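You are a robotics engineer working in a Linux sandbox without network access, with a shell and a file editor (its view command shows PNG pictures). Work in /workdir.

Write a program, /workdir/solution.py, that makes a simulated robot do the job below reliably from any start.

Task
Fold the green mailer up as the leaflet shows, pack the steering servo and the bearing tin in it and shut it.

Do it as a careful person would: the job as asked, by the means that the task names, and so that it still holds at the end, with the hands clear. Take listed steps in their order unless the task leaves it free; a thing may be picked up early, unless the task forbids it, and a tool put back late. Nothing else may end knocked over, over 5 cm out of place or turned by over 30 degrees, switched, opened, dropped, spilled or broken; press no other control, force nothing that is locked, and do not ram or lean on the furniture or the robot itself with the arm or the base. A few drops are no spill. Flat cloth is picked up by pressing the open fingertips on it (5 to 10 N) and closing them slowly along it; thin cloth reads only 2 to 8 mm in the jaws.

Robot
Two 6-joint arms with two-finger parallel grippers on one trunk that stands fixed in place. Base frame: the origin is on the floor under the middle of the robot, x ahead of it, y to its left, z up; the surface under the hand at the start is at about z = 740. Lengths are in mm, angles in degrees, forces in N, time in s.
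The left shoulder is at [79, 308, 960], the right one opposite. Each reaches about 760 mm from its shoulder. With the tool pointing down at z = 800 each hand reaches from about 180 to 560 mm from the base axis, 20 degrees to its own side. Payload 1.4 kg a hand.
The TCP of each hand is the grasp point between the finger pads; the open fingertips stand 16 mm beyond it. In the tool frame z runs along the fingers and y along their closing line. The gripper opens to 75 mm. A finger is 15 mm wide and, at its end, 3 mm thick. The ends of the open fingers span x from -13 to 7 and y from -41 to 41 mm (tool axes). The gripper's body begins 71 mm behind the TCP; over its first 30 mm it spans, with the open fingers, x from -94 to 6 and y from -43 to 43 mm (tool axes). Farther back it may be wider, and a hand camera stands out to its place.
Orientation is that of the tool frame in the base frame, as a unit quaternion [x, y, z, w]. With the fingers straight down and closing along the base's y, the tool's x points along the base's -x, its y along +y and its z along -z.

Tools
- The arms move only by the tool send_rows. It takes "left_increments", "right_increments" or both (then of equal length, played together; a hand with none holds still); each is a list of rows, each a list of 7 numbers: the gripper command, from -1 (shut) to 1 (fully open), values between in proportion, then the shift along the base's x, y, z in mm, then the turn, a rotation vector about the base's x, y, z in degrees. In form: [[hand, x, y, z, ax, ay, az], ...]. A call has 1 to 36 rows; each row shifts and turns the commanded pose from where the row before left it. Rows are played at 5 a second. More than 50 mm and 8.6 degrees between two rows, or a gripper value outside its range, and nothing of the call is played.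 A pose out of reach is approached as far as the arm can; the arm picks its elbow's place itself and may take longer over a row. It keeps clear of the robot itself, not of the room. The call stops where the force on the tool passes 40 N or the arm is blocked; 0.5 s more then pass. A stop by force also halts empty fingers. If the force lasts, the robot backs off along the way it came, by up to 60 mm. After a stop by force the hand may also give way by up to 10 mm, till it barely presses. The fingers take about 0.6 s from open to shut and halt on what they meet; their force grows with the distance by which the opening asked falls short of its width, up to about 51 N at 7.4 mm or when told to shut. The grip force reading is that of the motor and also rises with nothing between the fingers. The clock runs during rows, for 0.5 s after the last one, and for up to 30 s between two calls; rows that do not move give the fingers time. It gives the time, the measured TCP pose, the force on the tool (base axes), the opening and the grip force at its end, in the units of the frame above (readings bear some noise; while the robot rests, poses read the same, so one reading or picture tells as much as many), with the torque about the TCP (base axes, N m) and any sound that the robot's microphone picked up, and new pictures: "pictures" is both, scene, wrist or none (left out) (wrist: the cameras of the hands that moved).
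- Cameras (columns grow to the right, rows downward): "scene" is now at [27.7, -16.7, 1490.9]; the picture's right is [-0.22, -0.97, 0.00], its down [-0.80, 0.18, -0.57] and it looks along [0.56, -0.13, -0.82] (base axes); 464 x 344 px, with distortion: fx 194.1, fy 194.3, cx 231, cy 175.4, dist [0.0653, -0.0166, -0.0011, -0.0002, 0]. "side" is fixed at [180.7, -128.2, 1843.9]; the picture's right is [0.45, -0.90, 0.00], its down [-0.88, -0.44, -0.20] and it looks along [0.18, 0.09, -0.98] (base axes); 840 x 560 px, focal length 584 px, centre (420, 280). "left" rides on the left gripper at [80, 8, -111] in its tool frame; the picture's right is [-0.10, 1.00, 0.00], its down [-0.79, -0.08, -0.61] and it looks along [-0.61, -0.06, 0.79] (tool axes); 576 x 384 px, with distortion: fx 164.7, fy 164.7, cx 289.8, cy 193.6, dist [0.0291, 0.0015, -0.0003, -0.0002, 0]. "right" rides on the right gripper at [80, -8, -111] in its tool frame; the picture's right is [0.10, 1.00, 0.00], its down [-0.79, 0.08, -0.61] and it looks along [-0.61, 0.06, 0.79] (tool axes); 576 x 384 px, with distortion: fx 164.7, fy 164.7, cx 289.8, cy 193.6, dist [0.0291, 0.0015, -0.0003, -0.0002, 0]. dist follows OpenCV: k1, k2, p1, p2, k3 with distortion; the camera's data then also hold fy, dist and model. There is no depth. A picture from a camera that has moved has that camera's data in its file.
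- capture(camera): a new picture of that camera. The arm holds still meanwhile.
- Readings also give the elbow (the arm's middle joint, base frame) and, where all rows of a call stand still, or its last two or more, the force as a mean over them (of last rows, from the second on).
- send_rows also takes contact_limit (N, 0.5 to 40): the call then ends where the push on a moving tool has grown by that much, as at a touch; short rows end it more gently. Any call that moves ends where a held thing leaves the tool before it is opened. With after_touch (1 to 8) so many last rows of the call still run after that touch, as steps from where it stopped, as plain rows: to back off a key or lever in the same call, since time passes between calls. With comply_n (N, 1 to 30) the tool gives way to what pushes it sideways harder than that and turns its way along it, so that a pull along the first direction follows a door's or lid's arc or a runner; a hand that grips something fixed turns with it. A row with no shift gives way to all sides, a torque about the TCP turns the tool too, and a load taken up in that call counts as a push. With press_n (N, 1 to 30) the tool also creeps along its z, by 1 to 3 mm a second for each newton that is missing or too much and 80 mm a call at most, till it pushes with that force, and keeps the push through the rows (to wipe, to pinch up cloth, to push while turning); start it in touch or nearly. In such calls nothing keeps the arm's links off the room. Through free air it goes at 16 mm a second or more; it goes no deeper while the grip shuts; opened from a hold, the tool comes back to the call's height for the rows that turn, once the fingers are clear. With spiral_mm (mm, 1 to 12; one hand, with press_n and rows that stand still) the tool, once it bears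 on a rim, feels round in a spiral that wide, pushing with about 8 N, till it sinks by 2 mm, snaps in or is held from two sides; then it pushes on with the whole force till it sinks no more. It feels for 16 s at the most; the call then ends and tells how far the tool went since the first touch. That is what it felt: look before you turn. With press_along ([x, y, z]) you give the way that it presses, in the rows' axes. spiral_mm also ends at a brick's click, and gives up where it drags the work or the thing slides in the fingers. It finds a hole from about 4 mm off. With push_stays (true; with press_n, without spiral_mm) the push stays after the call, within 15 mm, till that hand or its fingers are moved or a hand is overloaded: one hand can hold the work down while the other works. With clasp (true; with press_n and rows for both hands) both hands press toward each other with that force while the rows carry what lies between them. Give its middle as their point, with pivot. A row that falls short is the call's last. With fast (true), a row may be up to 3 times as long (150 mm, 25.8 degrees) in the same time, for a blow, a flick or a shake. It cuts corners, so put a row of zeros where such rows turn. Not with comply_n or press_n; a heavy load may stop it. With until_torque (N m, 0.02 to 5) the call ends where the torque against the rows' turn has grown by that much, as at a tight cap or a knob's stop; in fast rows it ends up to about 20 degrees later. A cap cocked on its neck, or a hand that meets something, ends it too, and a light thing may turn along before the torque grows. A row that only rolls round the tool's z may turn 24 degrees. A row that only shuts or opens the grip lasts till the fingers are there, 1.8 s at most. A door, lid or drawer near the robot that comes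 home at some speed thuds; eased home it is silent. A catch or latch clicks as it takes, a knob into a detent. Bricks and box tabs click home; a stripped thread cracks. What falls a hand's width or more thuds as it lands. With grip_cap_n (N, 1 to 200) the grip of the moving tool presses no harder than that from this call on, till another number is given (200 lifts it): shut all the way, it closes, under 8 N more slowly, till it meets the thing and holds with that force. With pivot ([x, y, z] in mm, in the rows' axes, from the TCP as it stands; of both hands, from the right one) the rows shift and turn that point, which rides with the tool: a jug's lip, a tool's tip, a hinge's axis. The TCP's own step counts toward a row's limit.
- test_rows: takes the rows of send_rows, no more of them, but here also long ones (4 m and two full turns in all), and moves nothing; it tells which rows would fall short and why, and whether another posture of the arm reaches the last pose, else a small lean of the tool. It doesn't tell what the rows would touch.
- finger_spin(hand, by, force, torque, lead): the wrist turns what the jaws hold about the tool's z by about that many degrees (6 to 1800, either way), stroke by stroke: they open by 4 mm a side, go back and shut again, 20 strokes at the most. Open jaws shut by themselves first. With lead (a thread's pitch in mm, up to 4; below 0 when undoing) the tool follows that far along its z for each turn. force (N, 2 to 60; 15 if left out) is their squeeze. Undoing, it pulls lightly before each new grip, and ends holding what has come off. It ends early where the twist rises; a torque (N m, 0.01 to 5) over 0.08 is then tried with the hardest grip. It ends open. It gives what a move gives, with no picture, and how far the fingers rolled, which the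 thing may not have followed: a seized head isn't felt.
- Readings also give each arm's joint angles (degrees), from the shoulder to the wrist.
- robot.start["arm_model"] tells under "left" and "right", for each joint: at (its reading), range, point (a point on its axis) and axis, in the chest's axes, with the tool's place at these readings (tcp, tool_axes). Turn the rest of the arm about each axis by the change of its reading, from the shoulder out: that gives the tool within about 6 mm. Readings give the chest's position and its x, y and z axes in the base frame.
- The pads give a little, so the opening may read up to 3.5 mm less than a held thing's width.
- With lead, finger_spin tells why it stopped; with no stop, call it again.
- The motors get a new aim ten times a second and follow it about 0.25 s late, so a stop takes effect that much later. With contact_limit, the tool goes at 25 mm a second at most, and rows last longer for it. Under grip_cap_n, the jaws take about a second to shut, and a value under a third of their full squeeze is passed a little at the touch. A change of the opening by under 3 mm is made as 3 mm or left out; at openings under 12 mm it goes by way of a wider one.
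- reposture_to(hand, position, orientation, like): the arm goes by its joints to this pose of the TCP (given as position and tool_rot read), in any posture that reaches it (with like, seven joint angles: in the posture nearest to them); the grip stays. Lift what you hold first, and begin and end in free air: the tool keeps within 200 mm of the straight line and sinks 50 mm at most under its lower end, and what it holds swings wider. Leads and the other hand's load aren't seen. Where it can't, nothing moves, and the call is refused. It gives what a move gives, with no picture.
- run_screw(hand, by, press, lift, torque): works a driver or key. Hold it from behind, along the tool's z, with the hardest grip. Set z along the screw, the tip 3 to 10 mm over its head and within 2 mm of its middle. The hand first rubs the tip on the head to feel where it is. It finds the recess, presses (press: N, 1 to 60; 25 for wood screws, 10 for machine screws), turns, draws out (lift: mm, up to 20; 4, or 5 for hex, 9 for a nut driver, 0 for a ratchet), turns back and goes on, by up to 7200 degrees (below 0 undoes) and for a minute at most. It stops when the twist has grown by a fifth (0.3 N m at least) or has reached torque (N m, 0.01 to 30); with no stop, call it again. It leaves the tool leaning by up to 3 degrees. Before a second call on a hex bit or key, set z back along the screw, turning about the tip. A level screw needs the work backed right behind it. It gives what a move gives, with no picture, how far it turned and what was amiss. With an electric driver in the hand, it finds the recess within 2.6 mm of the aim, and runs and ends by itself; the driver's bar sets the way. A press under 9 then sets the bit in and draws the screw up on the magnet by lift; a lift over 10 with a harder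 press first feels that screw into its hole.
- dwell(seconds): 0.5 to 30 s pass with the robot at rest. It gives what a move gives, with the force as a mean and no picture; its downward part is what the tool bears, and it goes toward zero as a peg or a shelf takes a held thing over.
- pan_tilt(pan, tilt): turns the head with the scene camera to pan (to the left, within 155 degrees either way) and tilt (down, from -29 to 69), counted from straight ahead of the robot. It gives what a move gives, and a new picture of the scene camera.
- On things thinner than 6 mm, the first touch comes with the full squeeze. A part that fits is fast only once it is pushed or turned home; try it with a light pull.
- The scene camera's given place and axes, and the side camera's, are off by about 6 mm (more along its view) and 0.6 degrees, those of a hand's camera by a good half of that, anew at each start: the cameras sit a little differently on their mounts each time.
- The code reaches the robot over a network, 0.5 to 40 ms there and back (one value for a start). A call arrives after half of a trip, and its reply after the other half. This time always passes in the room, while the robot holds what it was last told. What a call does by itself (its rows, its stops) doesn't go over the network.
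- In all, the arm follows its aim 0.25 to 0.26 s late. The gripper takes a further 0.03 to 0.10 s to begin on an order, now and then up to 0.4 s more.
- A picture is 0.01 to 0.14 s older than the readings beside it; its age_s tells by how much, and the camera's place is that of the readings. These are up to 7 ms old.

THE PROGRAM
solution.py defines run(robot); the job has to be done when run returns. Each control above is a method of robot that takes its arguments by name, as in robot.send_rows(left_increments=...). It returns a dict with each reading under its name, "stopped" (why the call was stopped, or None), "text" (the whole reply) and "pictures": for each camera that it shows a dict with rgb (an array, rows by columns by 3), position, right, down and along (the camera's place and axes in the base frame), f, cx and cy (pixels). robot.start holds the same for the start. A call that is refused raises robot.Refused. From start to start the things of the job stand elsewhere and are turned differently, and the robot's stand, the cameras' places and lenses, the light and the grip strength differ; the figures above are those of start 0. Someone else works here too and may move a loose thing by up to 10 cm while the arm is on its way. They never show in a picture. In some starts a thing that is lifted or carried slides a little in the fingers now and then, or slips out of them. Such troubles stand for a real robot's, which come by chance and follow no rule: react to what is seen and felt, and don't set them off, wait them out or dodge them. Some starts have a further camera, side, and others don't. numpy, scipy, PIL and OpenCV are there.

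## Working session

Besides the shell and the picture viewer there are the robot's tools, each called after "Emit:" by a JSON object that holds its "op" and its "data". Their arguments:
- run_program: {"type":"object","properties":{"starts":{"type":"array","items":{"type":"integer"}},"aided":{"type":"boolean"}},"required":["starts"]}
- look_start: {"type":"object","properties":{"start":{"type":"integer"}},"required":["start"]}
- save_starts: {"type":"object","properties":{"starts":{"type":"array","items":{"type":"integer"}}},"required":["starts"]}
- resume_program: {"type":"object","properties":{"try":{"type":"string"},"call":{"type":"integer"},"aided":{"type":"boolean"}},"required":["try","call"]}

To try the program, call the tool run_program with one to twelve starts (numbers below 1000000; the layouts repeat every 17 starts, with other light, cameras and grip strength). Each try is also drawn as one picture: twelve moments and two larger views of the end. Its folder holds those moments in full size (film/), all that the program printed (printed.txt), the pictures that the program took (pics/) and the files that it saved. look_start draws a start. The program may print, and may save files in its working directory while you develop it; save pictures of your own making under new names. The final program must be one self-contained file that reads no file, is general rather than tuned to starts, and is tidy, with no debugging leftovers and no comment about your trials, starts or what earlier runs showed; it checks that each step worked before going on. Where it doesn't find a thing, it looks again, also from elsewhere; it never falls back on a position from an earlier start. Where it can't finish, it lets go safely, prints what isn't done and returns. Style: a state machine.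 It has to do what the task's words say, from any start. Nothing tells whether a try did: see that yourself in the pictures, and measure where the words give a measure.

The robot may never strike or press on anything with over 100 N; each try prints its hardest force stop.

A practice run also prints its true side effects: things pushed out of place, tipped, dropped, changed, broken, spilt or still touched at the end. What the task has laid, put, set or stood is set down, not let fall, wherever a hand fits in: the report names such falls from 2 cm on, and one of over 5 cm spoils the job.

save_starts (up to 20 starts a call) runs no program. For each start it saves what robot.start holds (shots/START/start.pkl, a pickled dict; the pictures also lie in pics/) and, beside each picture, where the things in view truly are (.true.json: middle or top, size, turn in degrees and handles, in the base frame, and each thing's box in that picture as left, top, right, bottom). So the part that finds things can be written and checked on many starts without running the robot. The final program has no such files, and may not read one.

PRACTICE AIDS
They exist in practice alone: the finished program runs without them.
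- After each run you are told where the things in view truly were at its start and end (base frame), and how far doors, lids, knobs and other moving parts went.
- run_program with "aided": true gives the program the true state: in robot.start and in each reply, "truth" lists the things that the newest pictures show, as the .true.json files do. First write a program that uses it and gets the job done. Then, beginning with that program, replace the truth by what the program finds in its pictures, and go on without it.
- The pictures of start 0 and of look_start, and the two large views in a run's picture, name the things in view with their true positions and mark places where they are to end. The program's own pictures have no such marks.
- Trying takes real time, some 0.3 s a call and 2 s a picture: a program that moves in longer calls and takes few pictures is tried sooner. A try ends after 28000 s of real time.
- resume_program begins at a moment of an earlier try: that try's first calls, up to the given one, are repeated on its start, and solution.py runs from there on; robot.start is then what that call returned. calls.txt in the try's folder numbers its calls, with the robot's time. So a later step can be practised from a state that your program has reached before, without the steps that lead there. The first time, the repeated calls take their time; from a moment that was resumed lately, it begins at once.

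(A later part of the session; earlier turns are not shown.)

```bash
cd /workdir && cat src/e_rig.py src/g_job.py
```

```text
# ------------------------------------------------------------------ moving

class Trouble(Exception):
    """A step went wrong; the hands have to get clear and the scene be looked at anew."""


def load(force, lever=(0, 0, 0)):
    """Force and moment about TIP of a force that the hand exerts at lever from TIP."""
    return np.concatenate([force, np.cross(lever, force)])


class Way(NamedTuple):
    """A waypoint of TIP. What is left out stays as it was; push is the force, or load, that the hand is to exert."""
    tip: object = None
    tool: object = None
    opening: object = None
    push: object = None
    rows: object = None


class Hand(Arm):
    """An arm with what it was last told. Commands lead the aim by the joints' friction and by the push."""

    def __init__(self, hand, start):
        super().__init__(hand, start)
        self.side = 1 if hand == "left" else -1
        self.usual_lead = np.zeros(6)
        self.opening = start[hand + "_gripper_width"]
        self.restart(start)

    def restart(self, reply):
        self.sent = self.read_pose(reply)
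        self.heading, self.lead, self.push = np.zeros(6), np.zeros(6), np.zeros(6)
        self.read(reply)
        self.aim = self.motors.copy()

    def read(self, reply):
        tip, tool = self.read_pose(reply)
        self.motors = self.unchain(tip[None], tool[None])[0][0]
        self.width, self.force = reply[self.hand + "_gripper_width"], vec(*reply[self.hand + "_wrist_force"])

    @property
    def angles(self):
        return self.motors - BACKLASH * self.heading - FLEX * self.torques(self.motors[None], self.push[None])[0]

    def now(self):
        return [part[0] for part in self.pose(self.angles[None])]

    def aimed(self):
        return [part[0] for part in self.pose(self.aim[None])]

    def reaches(self, ways, room=2):
        return self.solve([w.tip for w in ways], [w.tool for w in ways])[1].min() > room

    def trace(self, ways, pace, swing):
        """Joint angles, opening and push for each row of a way through these waypoints."""
        (tip, tool), opening, push, steps = self.aimed(), self.opening, self.push, []
        for way in ways:
            shift = np.zeros(3) if way.tip is None else way.tip - tip
            twist = np.zeros(3) if way.tool is None else to_rotvec(way.tool @ tool.T)
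            widen = 0 if way.opening is None else way.opening - opening
            press = np.zeros(6) if way.push is None else np.pad(way.push, (0, 6 - len(way.push))) - push
            rows = way.rows or int(max(norm(shift) / pace, norm(twist) / swing, abs(widen) / 25, norm(press[:3]) / 5)) + 1
            for share in np.arange(1, rows + 1) / rows:
                steps.append((tip + share * shift, from_rotvec(share * twist) @ tool, opening + share * widen, push + share * press))
            tip, tool, opening, push = steps[-1]
        tips, tools, openings, pushes = map(np.array, zip(*steps))
        q, room = self.solve(tips, tools)
        if room.min() < 0:
            raise Trouble(f"the {self.hand} hand can't reach {tips[room.argmin()].round()}")
        return q, openings, pushes

    def command(self, q, openings, pushes):
        """Rows for send_rows that take the joints along q."""
        leads = []
        for target in q:
            travel = target - self.aim
            self.heading = np.clip(self.heading + travel / 0.2, -1, 1)
            self.lead = self.usual_lead + (self.lead - self.usual_lead) * np.exp(-abs(travel) / 3)
            self.aim = target
            leads.append(self.lead + (DEADBAND + BACKLASH) * self.heading)
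        commanded = np.clip(q + leads + (SOFTNESS + FLEX) * self.torques(q, pushes), self.limits[:, 0] + 0.7, self.limits[:, 1] - 0.7)
        rows = []
        for tip, tool, opening in zip(*self.chain(commanded)[:2], openings):
            shift = tip - self.sent[0] - (tool - self.sent[1]) @ TIP
            rows.append([opening / 37.5 - 1, *shift, *to_rotvec(tool @ self.sent[1].T)])
            self.sent = tip, tool
        self.opening, self.push = openings[-1], pushes[-1]
        return np.array(rows)

    def mend(self):
        """Changes the leads so that each joint makes up what it lacks of its aim."""
        lack = self.aim - self.angles
        lacking = abs(lack) > 0.07
        onward = lacking & (np.sign(lack) * self.heading > 0.9)
        self.usual_lead += 0.15 * lack * (abs(self.heading) > 0.9)
        self.lead += lack * np.where(onward, 1, 0.4 * lacking)
        self.heading = np.where(lacking, np.sign(lack), self.heading)


class Rig:
    """Both hands and the cameras."""

    def __init__(self, robot):
        self.robot = robot
        self.hands = {name: Hand(name, robot.start) for name in HANDS}

    def take(self, reply):
        for hand in self.hands.values():
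            hand.read(reply)
        short = [value for key, value in reply.items() if "out of reach" in key]
        if reply["stopped"] or short:
            for hand in self.hands.values():
                hand.restart(reply)
            raise Trouble(reply["stopped"] or short[0])

    def move(self, paths, pace=30, swing=7, **options):
        """Takes each hand of paths through its waypoints, at so many millimetres and degrees a row."""
        traces = {hand: hand.trace(ways, pace, swing) for hand, ways in paths.items()}
        count = max(len(q) for q, _, _ in traces.values())
        rows = np.array([hand.command(*[np.concatenate([part, part[[-1] * (count - len(part))]]) for part in trace])
                         for hand, trace in traces.items()])
        splits = np.maximum(norm(rows[..., 1:4], axis=2) / 49, norm(rows[..., 4:], axis=2) / 8.4).max(0).astype(int) + 1
        rows[..., 1:] /= splits[:, None]
        rows = np.repeat(rows, splits, 1)
        for first in range(0, rows.shape[1], 36):
            parts = {hand.hand + "_increments": part[first:first + 36].tolist() for hand, part in zip(traces, rows)}
            self.take(self.robot.send_rows(**parts, **options))

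    def settle(self, hands, within=1.5):
        """Brings hands that are in free air right onto their aims."""
        self.move({hand: [Way(rows=1)] for hand in hands})
        for _ in range(4):
            off = [hand for hand in hands if norm(hand.now()[0] - hand.aimed()[0]) > within]
            if not off:
                return
            for hand in off:
                hand.mend()
            self.move({hand: [Way(rows=2)] for hand in off})

    def wait(self, seconds):
        self.take(self.robot.dwell(seconds=seconds))

    def look(self, hand):
        view = View(self.robot.capture(camera=hand.hand)["pictures"][hand.hand])
        view.position, view.axes = [part[0] for part in hand.camera(hand.angles[None])]
        return view

    def survey(self):
        return View(self.robot.capture(camera="scene")["pictures"]["scene"])


def calibrate(hands, sightings, mailer):
    """Fits the arms' errors and the blank's place to sightings: hand, joint angles, view and covariance.

    Each sighting's camera was fitted to the blank as it lies in mailer. Gives the blank and the typical miss."""
    size = len(ERRORS_EXPECTED)
    slack = np.diag(vec(0.5, 0.5, 0.5, 0.1, 0.1, 0.1) ** 2)
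    groups = []
    for hand in hands:
        own = [s for s in sightings if s[0] is hand]
        if own:
            groups.append((hand, np.array([s[1] for s in own]), mailer.to_own([s[2].position for s in own]),
                           mailer.axes.T @ np.array([s[2].axes for s in own]),
                           np.array([np.linalg.inv(np.linalg.cholesky(s[3] + slack)) for s in own])))

    def moved(x):
        return Mailer(mailer.origin + x[-4:-1] * vec(10, 10, 1), mailer.yaw + 1.5 * x[-1])

    def misses(x):
        blank, parts = moved(x), []
        for i, (hand, q, positions, axes, whiten) in enumerate(groups):
            hand.errors = ERRORS_EXPECTED + ERRORS_SPREAD * x[i * size:(i + 1) * size]
            position, rot = hand.camera(q)
            miss = np.hstack([blank.to_world(positions) - position, to_rotvec(blank.axes @ axes @ rot.transpose(0, 2, 1))])
            parts.append((whiten @ miss[..., None]).ravel())
        return np.concatenate(parts + [x])

    x = least_squares(misses, np.zeros(len(groups) * size + 4), method="lm", xtol=1e-4).x
    return moved(x), np.sqrt(np.mean(misses(x)[:-len(x)] ** 2))


# ------------------------------------------------------------------ the job

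TABLE = 740.0

# Where a hand looks at the blank from: ahead of, outward of and above its middle; the fingers'
# slope ahead and inward; the camera's bearing from the robot's side outward.
LOOKOUTS = [(-40, 60, 150, 0, 0, 30), (-20, -30, 80, 0.1, 0.3, 70), (-60, 120, 80, 0.1, 0.8, 90),
            (0, 130, 90, 0, 0.9, 0), (-70, 100, 100, 0.1, -0.3, -20), (-70, 0, 80, 0.8, 0.1, 30),
            (10, 40, 120, 0.3, -0.2, 110), (20, 120, 150, 0.6, 0.5, 120), (-30, 70, 70, 0.2, 0.2, 50)]


def posture(side, ahead, inward, bearing):
    """Tool axes for the left (side 1) or right (side -1) hand."""
    return frame([ahead, -side * inward, -1], turn(EZ, -side * bearing) @ -EX)


class Job:
    def __init__(self, robot):
        self.rig = Rig(robot)
        self.left, self.right = self.rig.hands.values()
        self.mailer = None

    def park(self, *hands):
        paths = {}
        for hand in hands:
            tip, _ = hand.aimed()
            home = vec(240, 420 * hand.side, TABLE + 210)
            paths[hand] = [Way(vec(*tip[:2], max(tip[2], TABLE + 80))), Way(home, posture(hand.side, 0, 0, 0))]
        self.rig.move(paths, pace=45)

    def learn_arms(self):
        rig = self.rig
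        self.park(self.left, self.right)
        scene = rig.survey()
        blank, score = find_blank(scene, TABLE)
        self.mailer, sightings = blank, []
        for hand in (self.left, self.right):
            count = 0
            for ahead, out, up, *lean in LOOKOUTS:
                spot = vec(np.clip(blank.origin[0], 330, 450) + ahead, blank.origin[1] + hand.side * out, TABLE + up)
                way = Way(spot, posture(hand.side, *lean), 75)
                if not hand.reaches([way], 10):
                    continue
                rig.move({hand: [way, Way(rows=2)]}, pace=45)
                view = rig.look(hand)
                view.position = blank.to_world(self.mailer.to_own(view.position))
                view.axes = blank.axes @ self.mailer.axes.T @ view.axes
                covariance = place_camera(blank, view, (28, 20, 14, 10, 6, 4, 3, 3))
                if covariance is not None:
                    sightings.append((hand, hand.angles, view, covariance))
                    count += 1
                    if count == 2:
                        self.mailer, _ = calibrate((self.left, self.right), sightings, blank)
            self.park(hand)
        self.mailer, miss = calibrate((self.left, self.right), sightings, blank)
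        print(len(sightings), miss, self.mailer.origin, self.mailer.yaw, self.left.errors, self.right.errors)
```

```bash
cd /workdir && cat dev/lib1.py dev/steps.py dev/harness.py dev/mk.py; cat dev/x17.py 2>/dev/null || cat x17.py
```

```text
DRY=False; EXPECT={}
def expect(w,m): EXPECT[id(w)]=(w,m); return w
def lean(self, hand, ahead, inward, bearing):
    return turn(EZ, self.mailer.yaw + 90) @ posture(hand.side, np.tan(np.radians(ahead)), np.tan(np.radians(inward)), bearing)
def press_down(self, spots, force, opening=0):
    rig = self.rig
    rig.move({h: [eased(h,vec(*h.aimed()[0][:2],max(h.aimed()[0][2],p[2]+85)),h.aimed()[1]),eased(h,p + 85 * EZ, tool)._replace(opening=opening)] for h, (p, tool) in spots.items()}, pace=45)
    rig.move({h: [Way(p + 8 * EZ, tool, rows=5), Way(rows=1)] for h, (p, tool) in spots.items()})
    rig.settle(list(spots), 2.5)
    rig.move({h: [Way(p, rows=2), Way(push=-force * EZ), Way(rows=1)] for h, (p, tool) in spots.items()})
def lift_off(self, *hands, height=80):
    self.rig.move({h: [Way(push=np.zeros(3), rows=4), Way(h.aimed()[0] + 10 * EZ, rows=2), Way(h.aimed()[0] + height * EZ)] for h in hands})
def drag(self, spots, goal, force=9):
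    m = self.mailer
    press_down(self, spots, force)
    rows = int(max(norm(goal.origin - m.origin) / 10, abs(goal.yaw - m.yaw) / 4)) + 2
    poses = [Mailer(m.origin + s * (goal.origin - m.origin), m.yaw + s * (goal.yaw - m.yaw)) for s in np.linspace(0, 1, rows)]
    paths = {}
    for h, (p, tool) in spots.items():
        line = [pose.to_world(m.to_own(p)) for pose in poses]
        paths[h] = [Way(b, push=force * (0.55 * unit(b - a) - EZ), rows=1) for a, b in zip(line, line[1:])]
        paths[h].insert(0, Way(push=paths[h][0].push, rows=2))
    self.rig.move(paths)
    lift_off(self, *spots)
    self.mailer = Mailer(goal.origin, goal.yaw, m.angles)
def refit(self, hands, creases=(), tag=''):
    views=[self.rig.look(h) for h in hands]
    old=self.mailer; self.mailer=m=track(old,views,creases); t=self.rig.robot.true_mailer()
    print('  fit',tag,'moved',fmt(m.origin-old.origin),'%.1f'%(m.yaw-old.yaw),'err',fmt(m.origin-t.origin),'%.1f'%(m.yaw-t.yaw),' '.join('%s %.0f>%.1f(%.1f)'%(c,old.angles[c],m.angles[c],t.angles[c]) for c in creases))
def on(self, panel, x, y, z=0, **angles):
    rot, shift = self.mailer.copy(**angles).placements()[panel]
    return rot @ vec(x, y, z) + shift
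def cheat(job):
    tap=job.rig.robot; tap.capture(camera='scene'); t=tap.true_mailer(); job.mailer=Mailer(t.origin+vec(-7,4,.4),t.yaw,t.angles)
def finger(tool,d,opening):
    "shift from the trailing finger's pad to TIP"
    return tool[:,1]*np.sign(tool[:,1]@d)*opening/2
def crease_of(m,name):
    rot,shift=m.placements()[PANELS[name][0]]; return rot@vec(*PANELS[name][1],CARD/2)+shift, rot@PANELS[name][2]
LENGTH=dict(front=175,back=175,lid=158,tuck=149,outer=109,top=102,inner=102,front_ear=54,back_ear=54,wing=94)
def resist(name,a):
    return LENGTH[name.rstrip('RL')]*1.3*np.radians(.45*a+4)
def stand_off(tool,n):
    return 6*abs(tool[:,0]@n)+3*abs(tool[:,1]@n)
def arc(job,crease,panel,x,y,tool,angles,gain=1,gap=0):
    m=job.mailer; P,axis=crease_of(m,crease); ws=[]
    for a in angles:
        rot,shift=m.copy(**{crease:a}).placements()[panel]; c=rot@vec(x,y,0)+shift; n=rot[:,2]
        t=tool(a) if callable(tool) else tool
        r=np.cross(c-P,n)@axis; tip=c-n*(stand_off(t,n)+gap); tip[2]=max(tip[2],TABLE+1+stand_off(t,EZ))
        ws.append(expect(Way(tip,t,push=gain*n*resist(crease,a)/r,rows=1),m.copy(**{crease:a})))
    return ws
def rep(job,t,*hands):
    tap=job.rig.robot; m=job.mailer; out=''
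    for h in hands:
        tap.capture(camera=h.hand); tip,tool=h.now()
        out+=' %s%s e%s r%s F%s w%.0f'%(h.hand[0].upper(),fmt(m.to_own(tip)),fmt((tip-h.aimed()[0])@m.axes),fmt(to_rotvec(tool@h.aimed()[1].T)@m.axes),fmt(h.force@m.axes),h.width)
    if not hands: tap.capture(camera='scene')
    print(tap.n,t,out,'|',tap.ang())
def eased(h,tip,tool):
    out=unit((tip-h.points[0])*vec(1,1,0))
    for a in range(0,45,4):
        t=turn(np.cross(out,EZ),a)@tool
        if h.reaches([Way(tip,t)],7): return Way(tip,t)
    return Way(tip,tool)
def goto(job,h,tip,tool,opening,high=100,back=40):
    p0,t0=h.aimed(); q=tip-back*tool[:,2]; z=max(TABLE+high,q[2])
    job.rig.move({h:[eased(h,vec(*p0[:2],max(z,p0[2])),t0),eased(h,vec(*q[:2],z),tool)._replace(opening=opening),Way(q,tool),Way(tip,rows=4),Way(rows=1)]},pace=40); job.rig.settle([h])
def roles(job):
    "hand on the lid's side, hand on the front wall's side"
    return (job.left,job.right) if job.mailer.axes[1,1]>0 else (job.right,job.left)
def tilt(h,ahead,inward,bearing): return posture(h.side,np.tan(np.radians(ahead)),np.tan(np.radians(inward)),bearing)
def stick(h,lean,azimuth,roll=0):
    way=turn(EZ,h.side*azimuth)@vec(0,-h.side,0); z=way*np.sin(np.radians(lean))-EZ*np.cos(np.radians(lean))
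    return turn(z,h.side*roll)@frame(z,np.cross(way,EZ)*h.side)
def lay_out(job,goal):
    L,R=job.left,job.right
    for k in range(7):
        m=job.mailer; dy=wrap(goal.yaw-m.yaw); d=goal.origin-m.origin
        if abs(dy)<5 and norm(d[:2])<15: break
        dy=np.clip(dy*1.25,-45,45); g=Mailer(m.origin+d*1.2*vec(1,1,0),m.yaw+dy,m.angles)
        spots={h:(m.origin+turn(EZ,-dy/2)@vec(0,h.side*100,3),posture(h.side,0,.45,75)) for h in(L,R)}
        drag(job,spots,g,12); rep(job,'drag'); cheat(job)
        if DRY: job.mailer=Mailer(m.origin+d*vec(1,1,0),m.yaw+dy/1.25)
def pinch_up(job,h,top=40,d=5,H=15,D=22,P=5):
    rig=job.rig; m=job.mailer; X=-35*np.sign(m.axes[0,0]); axis=-m.axes[:,0]
    def pose(a,gap=0):
        A=m.to_world([X,-54+np.interp(a,[12,25],[d,2]),2.5]); B=on(job,'front',X,-113-gap,0,front=a); z=np.cross(axis,unit(B-A)); z*=-np.sign(z[2])
        return (A+B)/2,frame(z,X*m.axes[:,0]),(A-B)/2
    p,tool,la=pose(0,6); w=59+d+6
    goto(job,h,p+8*EZ,tool,w,high=40,back=20)
    rig.move({h:[Way(p,rows=2),Way(push=load(-7*EZ,.3*la)),Way(rows=1)]})
    p,tool,la=pose(0)
    rig.move({h:[Way(p,tool,w-12,rows=4),Way(rows=2),Way(push=load(-D*EZ,.8*la)+load(P*m.axes[:,1]),rows=4)]},grip_cap_n=5); w0=h.width
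    ws=[Way(opening=45,rows=1),Way(rows=3)]
    for a in np.arange(2,top+1,4):
        p,tool,la=pose(a); f=np.interp(a,[0,17,25,35],[0,6,5,2.5]); n=turn(axis,a)@EZ
        ws.append(Way(p,tool,push=load(-(D+f)*EZ,la)+load(f*n+P*m.axes[:,1],-la),rows=1))
    rig.move({h:ws},grip_cap_n=H); rep(job,'pinched from %.1f'%w0,h)
    rig.move({h:[Way(opening=72,push=np.zeros(3),rows=4),Way(p+60*EZ)]},grip_cap_n=200); m.angles['front']=.5*(top-8); rep(job,'off',h)
def fold_front(job):
    rig=job.rig; A,B=roles(job); m=job.mailer; X=40*np.sign(m.axes[0,0])
    press_down(job,{A:(m.to_world([0,40,3]),tilt(A,10,35,30))},15)
    tool=tilt(B,0,40,0)
    goto(job,B,m.to_world([X,-125,6]),tool,0,high=100)
    rig.move({B:[Way(m.to_world([X,-98,4]),rows=4),Way(rows=1)]}); rep(job,'under',B)
    for As in (np.arange(15,91,5),np.arange(95,149,4.1)):
        rig.move({B:arc(job,'front','front',X,-100,tool,As)+[Way(rows=2)]}); m.angles['front']=As[-1]; rep(job,'a%.0f'%As[-1],B)
    rig.wait(20); rep(job,'held',B)
    rig.move({B:arc(job,'front','front',X,-100,tool,np.arange(140,59,-8),gain=0)+[Way(m.to_world([X,-110,90]))]}); m.angles['front']=87; rep(job,'off',B)
    lift_off(job,A)
def grip_front(job,h,x,depth=18,ahead=0,cap=25):
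    rig=job.rig; m=job.mailer; rot,_=m.placements()['front']
    along=m.axes[:,0]*np.sign(m.axes[:,0]@(m.origin-vec(79,308*h.side,0)))
    tool=frame(-EZ*np.cos(np.radians(ahead))+along*np.sin(np.radians(ahead)),-along)
    p=on(job,'front',x,-113+depth,1.5)
    goto(job,h,p-(depth+12)*tool[:,2],tool,40,back=25)
    rig.move({h:[Way(p,rows=4),Way(opening=0,rows=2),Way(rows=4)]},grip_cap_n=cap); rep(job,'grip',h)
    return p,tool
def crack_back(job,top=72):
    rig=job.rig; A,B=roles(job); m=job.mailer; sg=np.sign(m.axes[0,0])
    press_down(job,{A:(m.to_world([0,88,3]),stick(A,48,8))},18)
    p,t0=grip_front(job,B,-24*sg,depth=26,cap=200); P,axis=crease_of(m,'back')
    def way(a,f):
        q=P+turn(-axis,a)@(p-P); return Way(q,turn(-axis,.42*a)@t0,push=f*unit(np.cross(-axis,q-P)),rows=1)
    rig.move({B:[way(a,np.interp(a,[0,16,28],[0,3.5,1.2])) for a in np.arange(2,41,2.5)]+[Way(rows=2)]}); rep(job,'lifted',B,A)
    rig.wait(5)
    rig.move({B:[way(a,0) for a in np.linspace(36,20,5)]+[Way(opening=30,rows=3)]}); q,t=B.aimed()
    tool=stick(A,55,25); hold=m.to_world([15*sg,22,3]); th=tilt(B,5,15,0)
    rig.move({B:[eased(B,q+45*EZ-15*m.axes[:,1],t)],A:[Way(push=np.zeros(3),rows=4),Way(m.to_world([0,110,70])),Way(m.to_world([-15*sg,285,70]),tool)]}); rep(job,'free',B)
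    rig.move({B:[Way(hold+100*EZ,th,0),Way(hold+30*EZ),Way(hold,rows=6),Way(push=-15*EZ),Way(rows=1)],A:[Way(m.to_world([-15*sg,290,10]))]}); m.angles['back']=10; rep(job,'pressed',B,A)
    rig.settle([A]); rig.move({A:[Way(m.to_world([-15*sg,285,5])),Way(m.to_world([10*sg,238,5]),rows=5),Way(rows=1)]}); rep(job,'under',A)
    tl=lambda a: stick(A,np.interp(a,[25,70],[55,55]),np.interp(a,[25,70],[25,15]))
    rig.move({A:arc(job,'back','tuck',10*sg,232,tl,np.arange(9,top+1,3))+[Way(rows=2)]}); rep(job,'raised',A)
    rig.wait(10)
    rig.move({A:arc(job,'back','tuck',10*sg,232,tl,np.arange(top-5,26,-5),gain=0)+[Way(m.to_world([-15*sg,280,100]))]}); m.angles['back']=38; rep(job,'off',A)
    lift_off(job,B,height=100); job.park(B)
def turn_box(job,h,goal,x):
    rig=job.rig; m=job.mailer
    p,t=grip_front(job,h,x,ahead=8); own=m.to_own(p); n=int(max(abs(wrap(goal.yaw-m.yaw))/4,norm(goal.origin-m.origin)/12))+2
    ws=[]
    for s in np.linspace(0,1,n)[1:]:
        k=Mailer(m.origin+s*(goal.origin-m.origin)*vec(1,1,0),m.yaw+s*wrap(goal.yaw-m.yaw),m.angles); ws.append(expect(Way(k.to_world(own),k.axes@m.axes.T@t,rows=1),k))
    rig.move({h:ws+[Way(rows=2)]}); job.mailer=k; rep(job,'turned',h)
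    q,t=h.aimed(); rig.move({h:[Way(opening=25,rows=3),Way(q-45*t[:,2])]},grip_cap_n=200)
def fold_back(job,A,B,top=150):
    rig=job.rig; m=job.mailer; a0=m.angles['back']
    press_down(job,{B:(m.to_world([-B.side*112,-25,3]),stick(B,50,5))},21)
    def ways(As,gain=1,gap=0):
        ws=[]
        for a in As:
            w=arc(job,'back','lid',-A.side*np.interp(a,[65,100],[100,50]),172,stick(A,60,np.interp(a,[40,90],[5,-3]),np.interp(a,[80,140],[-10,-45])),[a],gain,gap)[0]
            down=-m.copy(back=a).placements()['back'][0][:,1]
            ws.append(expect(w._replace(push=w.push+.5*norm(w.push)*down),m.copy(back=a)))
        return ws
    ws=ways([a0-10],0,4)
    rig.move({A:[Way(vec(330,300*A.side,880),ws[0].tool,0),Way(ws[0].tip+vec(0,60*A.side,15)),Way(ws[0].tip,rows=4)]}); rep(job,'under',A)
    for As in (np.arange(a0-6,71,4),np.linspace(74,110,10),np.linspace(114,top,10)):
        rig.move({A:ways(As)+[Way(rows=2)]}); m.angles['back']=As[-1]; rep(job,'a%.0f'%As[-1],A)
    rig.wait(20); rep(job,'held',A)
    ws=ways(np.arange(top-6,69,-6),0)
    rig.move({A:ws+[Way(ws[-1].tip+vec(0,70*A.side,10))]}); m.angles['back']=85; rep(job,'off',A)
    lift_off(job,B,height=50)
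# ---- dev harness
import pickle,base64,zlib,traceback,time as _time
np.set_printoptions(precision=1,suppress=True,linewidth=170)
def fmt(v): return '('+','.join('%.0f'%x for x in v)+')'
def short(n): return ''.join({'right':'R','left':'L','wall':'','lid':'lid','flap':''}.get(w,w) for w in n[13:].split())
class Tap:
    def __init__(s,robot):
        s.r=robot; s.start=robot.start; s.Refused=robot.Refused; s.n=0; s.log=[]; s.truth={}; s.tag=''; s.eat(robot.start,'start')
    def eat(s,r,name):
        for x in r.get('truth') or []: s.truth[x['name']]=x
        for p in r.get('pictures',{}).values(): pass
        s.log.append(dict(n=s.n,tag=s.tag,name=name,r=r))
    def __getattr__(s,name):
        if name.startswith('__'): raise AttributeError(name)
        def f(**k):
            r=getattr(s.r,name)(**k); s.n+=1; s.eat(r,name); return r
        return f
    def ang(s):
        m=s.truth.get('green mailer')
        return ' '.join('%s=%.0f'%(short(n),t['now']) for n,t in s.truth.items() if 'now' in t and abs(t['now'])>.7)+(' M%s %.0f t%.0f'%(fmt(m['centre']),m['yaw'],m['tilt']) if m else '')
    def true_mailer(s):
        m=s.truth['green mailer']; o=Mailer([*m['centre'][:2],740],m['yaw'])
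        for n,t in s.truth.items():
            if 'now' in t:
                w=n[13:].replace('wall top','top').replace(' wall','').replace('lid wing','wing').replace(' flap','').split()
                k='_'.join(w[1:])+w[0][0].upper() if w[0] in('left','right') else w[0]
                o.angles[k]=t['now']
        return o
def checkpoint(job,name):
    tap=job.rig.robot; job.rig.robot=None
    pickle.dump(pickle.dumps((tap.n,tap.truth,job)),open('ck_%03d_%s.pkl'%(tap.n,name),'wb')); job.rig.robot=tap
class _U(pickle.Unpickler):
    def find_class(s,mod,name): return globals()[name] if name in('Job','Rig','Hand','Mailer','View','Way','Thing') else super().find_class(mod,name)
def show(job,tag='',cams=(),hands=None):
    tap=job.rig.robot; tap.tag=tag; m=job.mailer; out=''
    for c in cams: tap.capture(camera=c)
    for h in hands or job.rig.hands.values():
        tip=h.now()[0]
        if m.to_own(tip)[2]<190 and norm(m.to_own(tip)[:2])<300: out+=' %s%s e%s F%s w%.0f'%(h.hand[0].upper(),fmt(m.to_own(tip)),fmt((tip-h.aimed()[0])@m.axes),fmt(h.force@m.axes),h.width)
    print(tap.n,tag,out,'|',tap.ang() if cams else '')
def run(robot):
    import io,sys,types
    tap=Tap(robot)
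    try:
        mod=types.ModuleType('sol'); sys.modules['sol']=mod
        for c in (Job,Rig,Hand,Mailer,View,Way)+((Thing,) if 'Thing' in globals() else ()): c.__module__='sol'; setattr(mod,c.__name__,c)
        if RES:
            tap.n,tap.truth,job=_U(io.BytesIO(zlib.decompress(base64.b64decode(RES)))).load(); job.rig.robot=tap; tap.log[0]['n']=tap.n
        if RES:
            for h in job.rig.hands.values(): h.push=np.pad(h.push,(0,6-len(h.push)))
        else: job=Job(tap)
        experiment(job)
    except Exception: traceback.print_exc(file=sys.stdout)
    finally: pickle.dump(tap.log,open('log.pkl','wb'))
"""mk.py exp.py [run checkpoint-call]: builds solution.py from src + harness + experiment"""
import sys,glob,pickle,base64,zlib
pre='RES=None\n'
if len(sys.argv)>2:
    f=glob.glob('/workdir/runs/%s*/ck_%03d_*'%(sys.argv[2].zfill(3),int(sys.argv[3])))[0]; print(f)
    pre='RES=%r\n'%base64.b64encode(zlib.compress(pickle.load(open(f,'rb'))))
src=''.join(open(f).read() for f in sorted(glob.glob('/workdir/src/*.py')) if 'z_run' not in f)
open('/workdir/solution.py','w').write(src+pre+open('/workdir/dev/harness.py').read()+open('/workdir/dev/lib1.py').read()+open('/workdir/dev/steps.py').read()+open('/workdir/dev/'+sys.argv[1]).read())
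def experiment(job):
    cheat(job); A,B=job.left,job.right
    fold_back(job,A,B); cheat(job); checkpoint(job,'walls')
```

```bash
cd /workdir && cat src/d_sight.py; cat dev/dry.py dev/geo.py dev/plan.py dev/lg.py dev/sheet.py
```

```text
# ------------------------------------------------------------------ seeing

class View:
    """A picture with its camera."""

    def __init__(self, picture):
        self.position = np.array(picture["position"], float)
        self.axes = Rotation.from_matrix(np.transpose([picture[k] for k in ("right", "down", "along")])).as_matrix()
        self.focal = vec(picture["f"], picture.get("fy", picture["f"]))
        self.centre = vec(picture["cx"], picture["cy"])
        self.dist = np.array(picture.get("dist", np.zeros(5)), float)
        self.rgb = picture["rgb"].astype(np.float32)
        self.size = vec(*self.rgb.shape[1::-1])
        soft = cv2.GaussianBlur(self.rgb, (0, 0), 0.8)
        total = soft.sum(-1) + 25
        self.green = (soft[..., 1] - soft[..., 0]) / total
        self.warm = (soft[..., 0] - soft[..., 2]) / total
        self.red = self.rgb[..., 0].copy()

    def project(self, points):
        own = (points - self.position) @ self.axes
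        flat = own[..., :2] / np.maximum(own[..., 2:], 5)
        r2 = np.minimum((flat * flat).sum(-1, keepdims=True), 6)
        k1, k2, p1, p2, _ = self.dist
        bent = flat * (1 + k1 * r2 + k2 * r2 * r2 + 2 * (flat @ vec(p2, p1))[..., None]) + r2 * vec(p2, p1)
        return np.clip(bent * self.focal + self.centre, -4000, 4000)

    def shows(self, points, margin=3):
        pixels = self.project(points)
        own = (points - self.position) @ self.axes
        inside = ((pixels > margin) & (pixels < self.size - 1 - margin)).all(-1)
        return inside & (own[..., 2] > 20) & (np.hypot(own[..., 0], own[..., 1]) < 2.2 * own[..., 2])

    def gradient(self, points, normals):
        """Pixels that each point's image moves along its normal for a millimetre along x, y and z."""
        here = self.project(points)
        return np.stack([((self.project(points + 0.1 * e) - here) * normals).sum(1) * 10 for e in np.eye(3)], 1)


def sample(image, pixels):
    return cv2.remap(image, pixels.astype(np.float32), None, cv2.INTER_LINEAR, borderValue=0)


def cover(mailer, view):
    """The pixels that the mailer covers, at twice the picture's size."""
    mask = np.zeros((int(view.size[1] * 2), int(view.size[0] * 2)), np.uint8)
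    for name, (rot, shift) in mailer.placements().items():
        faces = [view.project((OUTLINES[name] + z * EZ) @ rot.T + shift) for z in (0, CARD)]
        a, b = [np.round((face * 2 + 0.5) * 8).astype(np.int32) for face in faces]
        for polygon in [a, b, *np.stack([a, np.roll(a, 1, 0), np.roll(b, 1, 0), b], 1)]:
            cv2.fillPoly(mask, [polygon], 255, shift=3)
    return mask


def silhouette(mailer, view):
    """Points on the mailer's outline in the picture: panel, place, pixel and outward normal."""
    mask, found = cover(mailer, view), []
    for index, (name, (rot, shift)) in enumerate(mailer.placements().items()):
        points, tangents = EDGES[name]
        low, tangents = points @ rot.T + shift, tangents @ rot.T
        high = low + CARD * rot[:, 2]
        at_low, at_high = view.project(low), view.project(high)
        normals = (view.project(low + 0.5 * tangents) - at_low)[:, ::-1] * [1, -1]
        normals /= norm(normals, axis=1, keepdims=True) + 1e-9
        outward = view.project(low + 0.5 * np.cross(tangents, rot[:, 2])) - at_low
        normals *= np.sign((outward * normals).sum(1, keepdims=True))
        upper = ((at_high - at_low) * normals).sum(1, keepdims=True) > 0
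        places, pixels = np.where(upper, high, low), np.where(upper, at_high, at_low)
        beyond = pixels[:, None] + normals[:, None] * vec(1.2, 2.5, 4)[:, None]
        keep = view.shows(places) & (sample(mask, beyond * 2 + 0.5) < 60).all(1)
        found.append((np.full(keep.sum(), index), places[keep], pixels[keep], normals[keep]))
    return [np.concatenate(part) for part in zip(*found)]


def find_outline(view, pixels, normals, reach):
    """How far along each normal green card gives way to the table, and whether it does."""
    steps = np.arange(-reach - 3, reach + 3.01, 0.5)
    line = pixels[:, None] + normals[:, None] * steps[:, None]
    green, warm, red = [sample(image, line) for image in (view.green, view.warm, view.red)]
    card, table = green > 0.025, (green < 0) & (warm > 0.05)
    c = np.arange(6, len(steps) - 6)
    rise = red[:, c + 1] - red[:, c - 1]
    edge = (card[:, c - 6] | card[:, c - 4]) & table[:, c + 4] & table[:, c + 6]
    edge &= (rise >= np.roll(rise, 1, 1)) & (rise >= np.roll(rise, -1, 1))
    edge &= (rise > 0.2 * (red[:, c + 5] - red[:, c - 5])) & (red[:, c + 5] > 1.25 * red[:, c - 5])
    nearest = c[np.where(edge, abs(steps[c]), 1e3).argmin(1)]
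    window = red[np.arange(len(pixels))[:, None], nearest[:, None] + np.arange(-5, 6)]
    dark, light = window[:, :2].mean(1, keepdims=True), window[:, -2:].mean(1, keepdims=True)
    share = np.clip((window[:, 2:-2] - dark) / np.maximum(light - dark, 1), 0, 1)
    return steps[nearest] + 1.75 - 0.5 * share.sum(1), edge.any(1)


def robust_step(jacobian, misses, scale, spread, drift):
    """A Gauss-Newton step that discounts outliers. The unknowns are already drift from their expected values."""
    prior, step = np.diag(1 / spread**2), np.zeros(len(spread))
    for widen in (3, 1, 1, 1, 1):
        weights = 0.25 / (scale**2 + ((misses - jacobian @ step) / widen) ** 2)
        information = jacobian.T @ (jacobian * weights[:, None]) + prior
        step = np.linalg.solve(information, jacobian.T @ (weights * misses) - prior @ drift)
    return step, information


def place_camera(mailer, view, reaches):
    """Moves the view's camera till the mailer's outline fits. Gives the fit's covariance, or None."""
    position, axes, drift = view.position, view.axes, np.zeros(7)
    for reach in reaches:
        _, places, pixels, normals = silhouette(mailer, view)
        if len(places) < 60:
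            return None
        misses, seen = find_outline(view, pixels, normals, reach)
        places, misses = places[seen], misses[seen] - drift[6]
        gradient = view.gradient(places, normals[seen])
        jacobian = np.hstack([-gradient, -np.radians(np.cross(places - view.position, gradient)), np.ones((len(places), 1))])
        step, information = robust_step(jacobian, misses, max(0.5, reach / 6), vec(15, 15, 15, 4, 4, 4, 0.3), drift)
        drift += step
        view.position, view.axes = position + drift[:3], from_rotvec(drift[3:6]) @ axes
    if (abs(misses - jacobian @ step) < 0.7).sum() < max(100, 0.7 * len(misses)):
        return None
    return np.linalg.inv(information)[:6, :6]


def levers(mailer, panels, places, creases):
    """How each place moves with the mailer's x, y and yaw and with each of these creases."""
    placed = mailer.placements()
    moves = [np.broadcast_to(EX, places.shape), np.broadcast_to(EY, places.shape), np.radians(np.cross(EZ, places - mailer.origin))]
    for name in creases:
        rot, shift = placed[name]
        _, point, axis, _ = PANELS[name]
        carried = np.array([name in lineage(other) for other in NAMES])[panels]
        moves.append(np.radians(np.cross(rot @ axis, places - rot @ vec(*point, CARD / 2) - shift)) * carried[:, None])
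    return np.stack(moves, 2)


def track(mailer, views, creases=(), reaches=(20, 14, 10, 6, 4, 3, 3)):
    """Fits the mailer's place and the angles of these creases to the views."""
    own = 3 + len(creases)
    spread = np.concatenate([vec(15, 15, 6), np.full(len(creases), 15.0)] + [vec(0.7, 0.7, 0.7, 0.15, 0.15, 0.15, 0.3)] * len(views))
    drift, fitted = np.zeros(len(spread)), mailer
    for reach in reaches:
        blocks, all_misses = [], []
        for i, view in enumerate(views):
            panels, places, pixels, normals = silhouette(fitted, view)
            if not len(places):
                continue
            misses, seen = find_outline(view, pixels, normals, reach)
            panels, places, gradient = panels[seen], places[seen], view.gradient(places[seen], normals[seen])
            block, camera = np.zeros((len(places), len(spread))), slice(own + 7 * i, own + 7 * i + 7)
            block[:, :own] = (gradient[:, None] @ levers(fitted, panels, places, creases))[:, 0]
            block[:, camera] = np.hstack([-gradient, -np.radians(np.cross(places - view.position, gradient)), np.ones((len(places), 1))])
            blocks.append(block)
            all_misses.append(misses[seen] - block[:, camera] @ drift[camera])
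        step, information = robust_step(np.vstack(blocks), np.concatenate(all_misses), max(0.5, reach / 6), spread, drift)
        drift += step
        fitted = Mailer(mailer.origin + vec(*drift[:2], 0), mailer.yaw + drift[2], mailer.angles)
        for name, change in zip(creases, drift[3:]):
            fitted.angles[name] += change
    return fitted


def top_view(view, image, height, pitch):
    """The image laid out on the level plane at that height: rows along x, columns along y."""
    grid = np.stack(np.meshgrid(np.arange(*FIELD[0], pitch), np.arange(*FIELD[1], pitch), [height], indexing="ij"), -1)[:, :, 0]
    pixels = np.where(view.shows(grid, 0)[..., None], view.project(grid), -9)
    return sample(image, pixels)


def find_blank(view, table):
    """The flat blank's rough place, and the share of it that shows green."""
    pitch, half = 5, 62
    evidence = (view.green > 0.025).astype(np.float32) - ((view.green < 0) & (view.warm > 0.05))
    plan = np.pad(top_view(view, evidence, table + CARD, pitch), half)
    best = (-np.inf,)
    for yaw in range(-180, 180, 3):
        shape = np.zeros((2 * half + 1,) * 2, np.uint8)
        for outline in OUTLINES.values():
            cells = (outline @ turn(EZ, yaw).T)[:, 1::-1] / pitch + half
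            cv2.fillPoly(shape, [np.round(cells * 8).astype(np.int32)], 1, shift=3)
        pattern = (2.0 * shape - cv2.dilate(shape, np.ones((7, 7)))).astype(np.float32)
        _, score, _, (column, row) = cv2.minMaxLoc(cv2.matchTemplate(plan, pattern, cv2.TM_CCORR))
        best = max(best, (score / abs(pattern).sum(), yaw, row, column))
    score, yaw, row, column = best
    return Mailer([FIELD[0][0] + row * pitch, FIELD[1][0] + column * pitch, table], yaw), score


"""dry.py [-v]: runs solution.py's experiment without the robot, printing tight clearances for each move"""
import sys,io,traceback
exec(compile(open('/workdir/solution.py').read(),'solution.py','exec')); exec(open('/workdir/dev/geo.py').read())
DRY=True
class Fake:
    n=0; truth={}; log=[{}]
    def __getattr__(s,k): return lambda **a: {}
def where():
    st=[f for f in traceback.extract_stack() if f.filename=='solution.py']; return '>'.join(f.name for f in st[1:][-3:])+':%d'%st[-1].lineno
def dry_move(self,paths,pace=30,swing=7,**o):
    tr={};ms=None
    for h,ways in paths.items():
        tr[h]=h.trace(ways,pace,swing)
        if any(id(w) in EXPECT for w in ways):
            ms=[];cur=JOB.mailer
            for i,w in enumerate(ways):
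                cur=EXPECT.get(id(w),(0,cur))[1]; ms+=[cur]*(len(h.trace(ways[:i+1],pace,swing)[0])-len(ms))
    n=max(len(t[0]) for t in tr.values()); worst={}
    def note(k,v,i):
        if v<worst.get(k,(1e9,))[0]: worst[k]=(v,i)
    for i in range(n):
        m=JOB.mailer if ms is None else ms[min(i,len(ms)-1)]; cl={}
        for h in self.hands.values():
            q,op,pu=[a[min(i,len(a)-1)] for a in tr[h]] if h in tr else (h.aim,h.opening,h.push)
            tip,tool=[a[0] for a in h.pose(q[None])]
            qc=q+(SOFTNESS+FLEX)*h.torques(q[None],pu[None])[0]; tc,Rc=[a[0] for a in h.chain(qc[None])[:2]]
            cl[h]=cloud(h,tc,Rc,op); s=h.hand[0].upper()
            if h in tr:
                rm=np.minimum(qc-h.limits[:,0],h.limits[:,1]-qc); note(s+'.J%d'%(rm.argmin()+1),rm.min(),i); note(s+'.body',body_gap(cl[h]),i)
            c=cloud(h,tip,tool,op); hh=np.r_[hand_pts(tip,tool,op)[1],np.full(11,300)]
            note(s+'.table',((c[0][:,2]-c[1]-740)[hh>25]).min(),i)
            for nm,(R_,t) in m.placements().items():
                if all(abs(m.angles[k])<1 for k in lineage(nm)): continue
                d=poly_dist((c[0]-t)@R_,PANELS[nm][3])-c[1]; note(s+'.'+nm,d[hh>25].min(),i); note(s+'.tip-'+nm,d[hh<=25].min(),i)
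        note('pair',pair_gap(*cl.values()),i)
    for h,t in tr.items(): h.aim,h.opening,h.push=t[0][-1],t[1][-1],t[2][-1]; h.motors=h.aim+FLEX*h.torques(h.aim[None],h.push[None])[0]; h.heading=np.zeros(6)
    lim=lambda k: 45 if k=='pair' else 25 if 'body' in k else 5 if '.J' in k else (3 if '-v' in sys.argv else -1) if 'tip' in k else 8
    bad=['%s %.0f@%d'%(k,v,i) for k,(v,i) in worst.items() if v<lim(k)]
    if bad: print('  ',where(),'n%d'%n,'; '.join(bad))
Rig.move=dry_move; Rig.settle=Rig.wait=lambda *a,**k:None
checkpoint=cheat=refit=show=lambda *a,**k:None
def rep(job,t,*h):
    if '-q' not in sys.argv: print(t)
import types; mod=types.ModuleType('sol'); sys.modules['sol']=mod
_,_,JOB=_U(io.BytesIO(zlib.decompress(base64.b64decode(RES)))).load(); JOB.rig.robot=Fake()
for h in JOB.rig.hands.values(): h.push=np.pad(h.push,(0,6-len(h.push)))
try: experiment(JOB)
except Trouble as e: print('TROUBLE',e,[ (f.name,f.lineno) for f in traceback.extract_tb(e.__traceback__)][1:-2])
# dev-only geometry: hand shape, clearances
from scipy.spatial import cKDTree
def finger_pts(sgn,opening):
    o=[]
    for h in np.r_[0:24:4,24:66:7]:
        th=np.interp(h,[0,20,40,62],[3,7,13,22]); x0=np.interp(h,[0,45,62],[-6,-49,-87]); x1=np.interp(h,[0,20],[6,9])
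        for x in np.linspace(x0,x1,max(3,int((x1-x0)/8))):
            for y in(0,th): o.append((x,sgn*(opening/2+y),-h))
    return np.array(o)
def boxpts(lo,hi,p=14):
    g=np.stack(np.meshgrid(*[np.linspace(a,b,max(2,int((b-a)/p)+1)) for a,b in zip(lo,hi)]),-1).reshape(-1,3)
    return g[((g==lo)|(g==hi)).any(1)]
BODY=np.vstack([boxpts((-93,-45,-100),(7,45,-70)),[(-43+29*np.cos(a),29*np.sin(a),-h) for a in np.arange(0,6.28,.52) for h in range(100,170,16)],boxpts((66,-22,-158),(108,22,-114)),boxpts((-10,-10,-150),(66,10,-135))])
def hand_pts(tip,tool,opening):
    P=np.vstack([finger_pts(1,opening),finger_pts(-1,opening),BODY]); return P@tool.T+tip,-P[:,2]
def arm_spheres(A,tip,tool):
    q,room=A.unchain(tip[None],tool[None]); P=A.chain(q)[2][0]
    C=[P[5],P[4],P[3],(P[3]+P[4])/2]+[P[2]+(P[3]-P[2])*t for t in np.arange(0,1,.15)]
    return np.array(C),np.array([32,36,40,36]+[45]*7),q[0],room[0]
def cloud(A,tip,tool,opening):
    C,r,q,room=arm_spheres(A,tip,tool); P,_=hand_pts(tip,tool,opening)
    return np.vstack([P,C]),np.r_[np.zeros(len(P)),r],room
def pair_gap(a,b):
    n=11; d=cKDTree(a[0][:-n]).query(b[0][:-n])[0].min()
    d=min(d,(norm(a[0][-n:,None]-b[0],axis=2)-a[1][-n:,None]-b[1]).min(),(norm(b[0][-n:,None]-a[0],axis=2)-b[1][-n:,None]-a[1]).min()); return d
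def body_gap(a,X=170,Z0=870,Z1=895):
    P,r=a[:2]; u=P[:,0]-X; v=np.maximum(P[:,2]-Z1,Z0-P[:,2])
    return (np.hypot(np.maximum(u,0),np.maximum(v,0))+np.minimum(np.maximum(u,v),0)-r).min()
def poly_dist(P,outline):
    o=np.array(outline,float); a=o; b=np.roll(o,-1,0); d=b-a; p=P[:,None,:2]
    t=np.clip(((p-a)*d).sum(2)/(d*d).sum(1),0,1); e=norm(p-a-t[...,None]*d,axis=2).min(1)
    ins=(((a[:,1]>p[...,1])!=(b[:,1]>p[...,1]))&(p[...,0]<a[:,0]+(p[...,1]-a[:,1])*d[:,0]/(d[:,1]+1e-12))).sum(1)%2==1
    return np.hypot(np.where(ins,0,e),np.maximum(abs(P[:,2]-1.5)-1.5,0))
def card_gaps(m,P,r=0):
    return {n:(poly_dist((P-t)@R,PANELS[n][3])-r).min() for n,(R,t) in m.placements().items()}
exec(open('/workdir/dev/load.py').read()); exec(open('/workdir/dev/geo.py').read())
S0=shot(15); ARMS={1:Arm('left',S0),-1:Arm('right',S0)}
def lean(m,side,ahead,inward,bearing):
    return turn(EZ,m.yaw+90)@posture(side,np.tan(np.radians(ahead)),np.tan(np.radians(inward)),bearing)
def rate(m,side,tip,tool,opening,touch=(),other=None,hmin=14):
    A=ARMS[side]; c=cloud(A,tip,tool,opening); P,h=hand_pts(tip,tool,opening); h=np.r_[h,np.full(11,300)]
    o={'room':c[2],'body':body_gap(c),'table':((c[0][:,2]-c[1]-740)[h>25]).min()}
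    if other is not None: o['other']=pair_gap(c,other)
    for n,(R,t) in m.placements().items():
        if all(abs(m.angles[k])<1 for k in lineage(n)): continue
        d=poly_dist((c[0]-t)@R,PANELS[n][3])-c[1]
        o[n]=d[h>hmin].min() if n in touch else d.min()
    return o
def brief(o,k=5): return ' '.join('%s %.0f'%(n,v) for n,v in o.items() if n in('room','other') or v<(40 if n=='body' else 22))
"""lg.py run hand first last"""
import sys,glob,pickle,numpy as np
L=pickle.load(open(glob.glob('/workdir/runs/%03d_*'%int(sys.argv[1]))[0]+'/log.pkl','rb')); h=sys.argv[2]
for l in L:
    r=l['r']
    if int(sys.argv[3])<=l['n']<=int(sys.argv[4]) and h+'_position' in r: print(l['n'],l['name'][:4],r['time'],r[h+'_position'],'F',r[h+'_wrist_force'],'T',r[h+'_wrist_torque'],'w',r[h+'_gripper_width'],'g',r[h+'_grasp_force'],{k:v for k,v in r.items() if 'sound' in k or 'hear' in k},(r['stopped'] or '')[:50])
"""sheet.py run cam idx,idx.. [x0 y0 x1 y1 scale cols gamma]"""
import sys,glob,pickle,cv2,numpy as np
d=glob.glob('/workdir/runs/%03d_*'%int(sys.argv[1]))[0]
L=pickle.load(open(d+'/log.pkl','rb'))
a=sys.argv[4:]
L={l.get('n',i):l for i,l in enumerate(L)}
ims=[]
for it in sys.argv[3].split(','):
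  rng=range(int(it.split('-')[0]),int(it.split('-')[-1])+1)
  for i in rng:
    for cam in sys.argv[2].split(','):
        p=L[i]['r'].get('pictures',{}).get(cam) if i in L else None
        if p is None: continue
        im=p['rgb'][...,::-1]
        if a: x0,y0,x1,y1=map(int,a[:4]); im=im[y0:y1,x0:x1]
        s=float(a[4]) if len(a)>4 else 1
        g=float(a[6]) if len(a)>6 else .7
        im=cv2.resize((255*(im/255.)**g).astype('uint8'),None,fx=s,fy=s,interpolation=cv2.INTER_CUBIC if s>=1 else cv2.INTER_AREA)
        cv2.putText(im,f"{i} {cam[0]} {L[i]['tag']}",(4,16),0,.55,(0,0,255),2); ims.append(im)
n=int(a[5]) if len(a)>5 else 3
H=max(i.shape[0] for i in ims); W=max(i.shape[1] for i in ims)
ims=[np.pad(i,((0,H-i.shape[0]),(0,W-i.shape[1]),(0,0))) for i in ims]
ims+=[0*ims[0]]*(-len(ims)%n)
cv2.imwrite('/workdir/tmp/a.png',np.vstack([np.hstack(ims[i:i+n]) for i in range(0,len(ims),n)]))
```

View /workdir/start0/pics/000_scene.png

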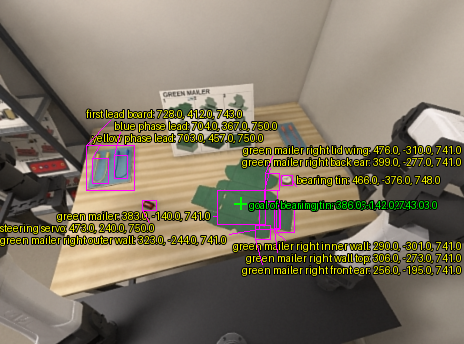

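```bash
cd /workdir && ls tmp runs runs/033_start15 runs/033_start15/film; python3 dev/dry.py -q
```

```text
runs:
002_start12
003_start12
004_start15
005_start15
006_start15
007_start15
008_start15
009_start15
010_start15
010_start4
011_start15
011_start4
012_start15
013_start15
014_start15
015_start15
016_start15
017_start15
018_start15
019_start15
020_start15
021_start15
022_start15
023_start15
024_start15
025_start15
026_start15
027_start15
028_start15
029_start15
030_start15
031_start15
032_start15
033_start15

runs/033_start15:
calls.txt
ck_171_back.pkl
ck_184_square.pkl
ck_200_walls.pkl
film
film.png
log.pkl
pics
printed.txt
solution.py

runs/033_start15/film:
00_141s.png
01_163s.png
02_172s.png
03_208s.png
04_214s.png
05_225s.png
06_252s.png
07_272s.png
08_300s.png
09_321s.png
10_345s.png
11_351s.png

tmp:
a.png
b.png
blank.png
cal.pkl
ck_064_pose1.pkl
err.py
half.png
id.py
id2.py
id3.py
id4.py
lay.py
log.pkl
p1.py
p2.py
p3.py
q1.py
reach.py
sc.py
sc2.py
shape.py
t1.py
z.py
z1.png
z2.png
   fold_back>press_down:742 n9 pair 38@8
   fold_back>press_down:743 n6 pair 42@0
   fold_back:892 n30 L.wingL 0@29
   fold_back:894 n14 L.wingL 0@7
   fold_back:894 n12 L.lid 1@9; L.wingL 0@3
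   fold_back:894 n12 L.lid 1@0; L.wingL 0@0; R.back_earR 8@8; R.wingR 7@6
   fold_back:897 n16 L.lid 1@5; L.wingL 0@5; R.back_earR 8@0; R.wingR 7@1
```

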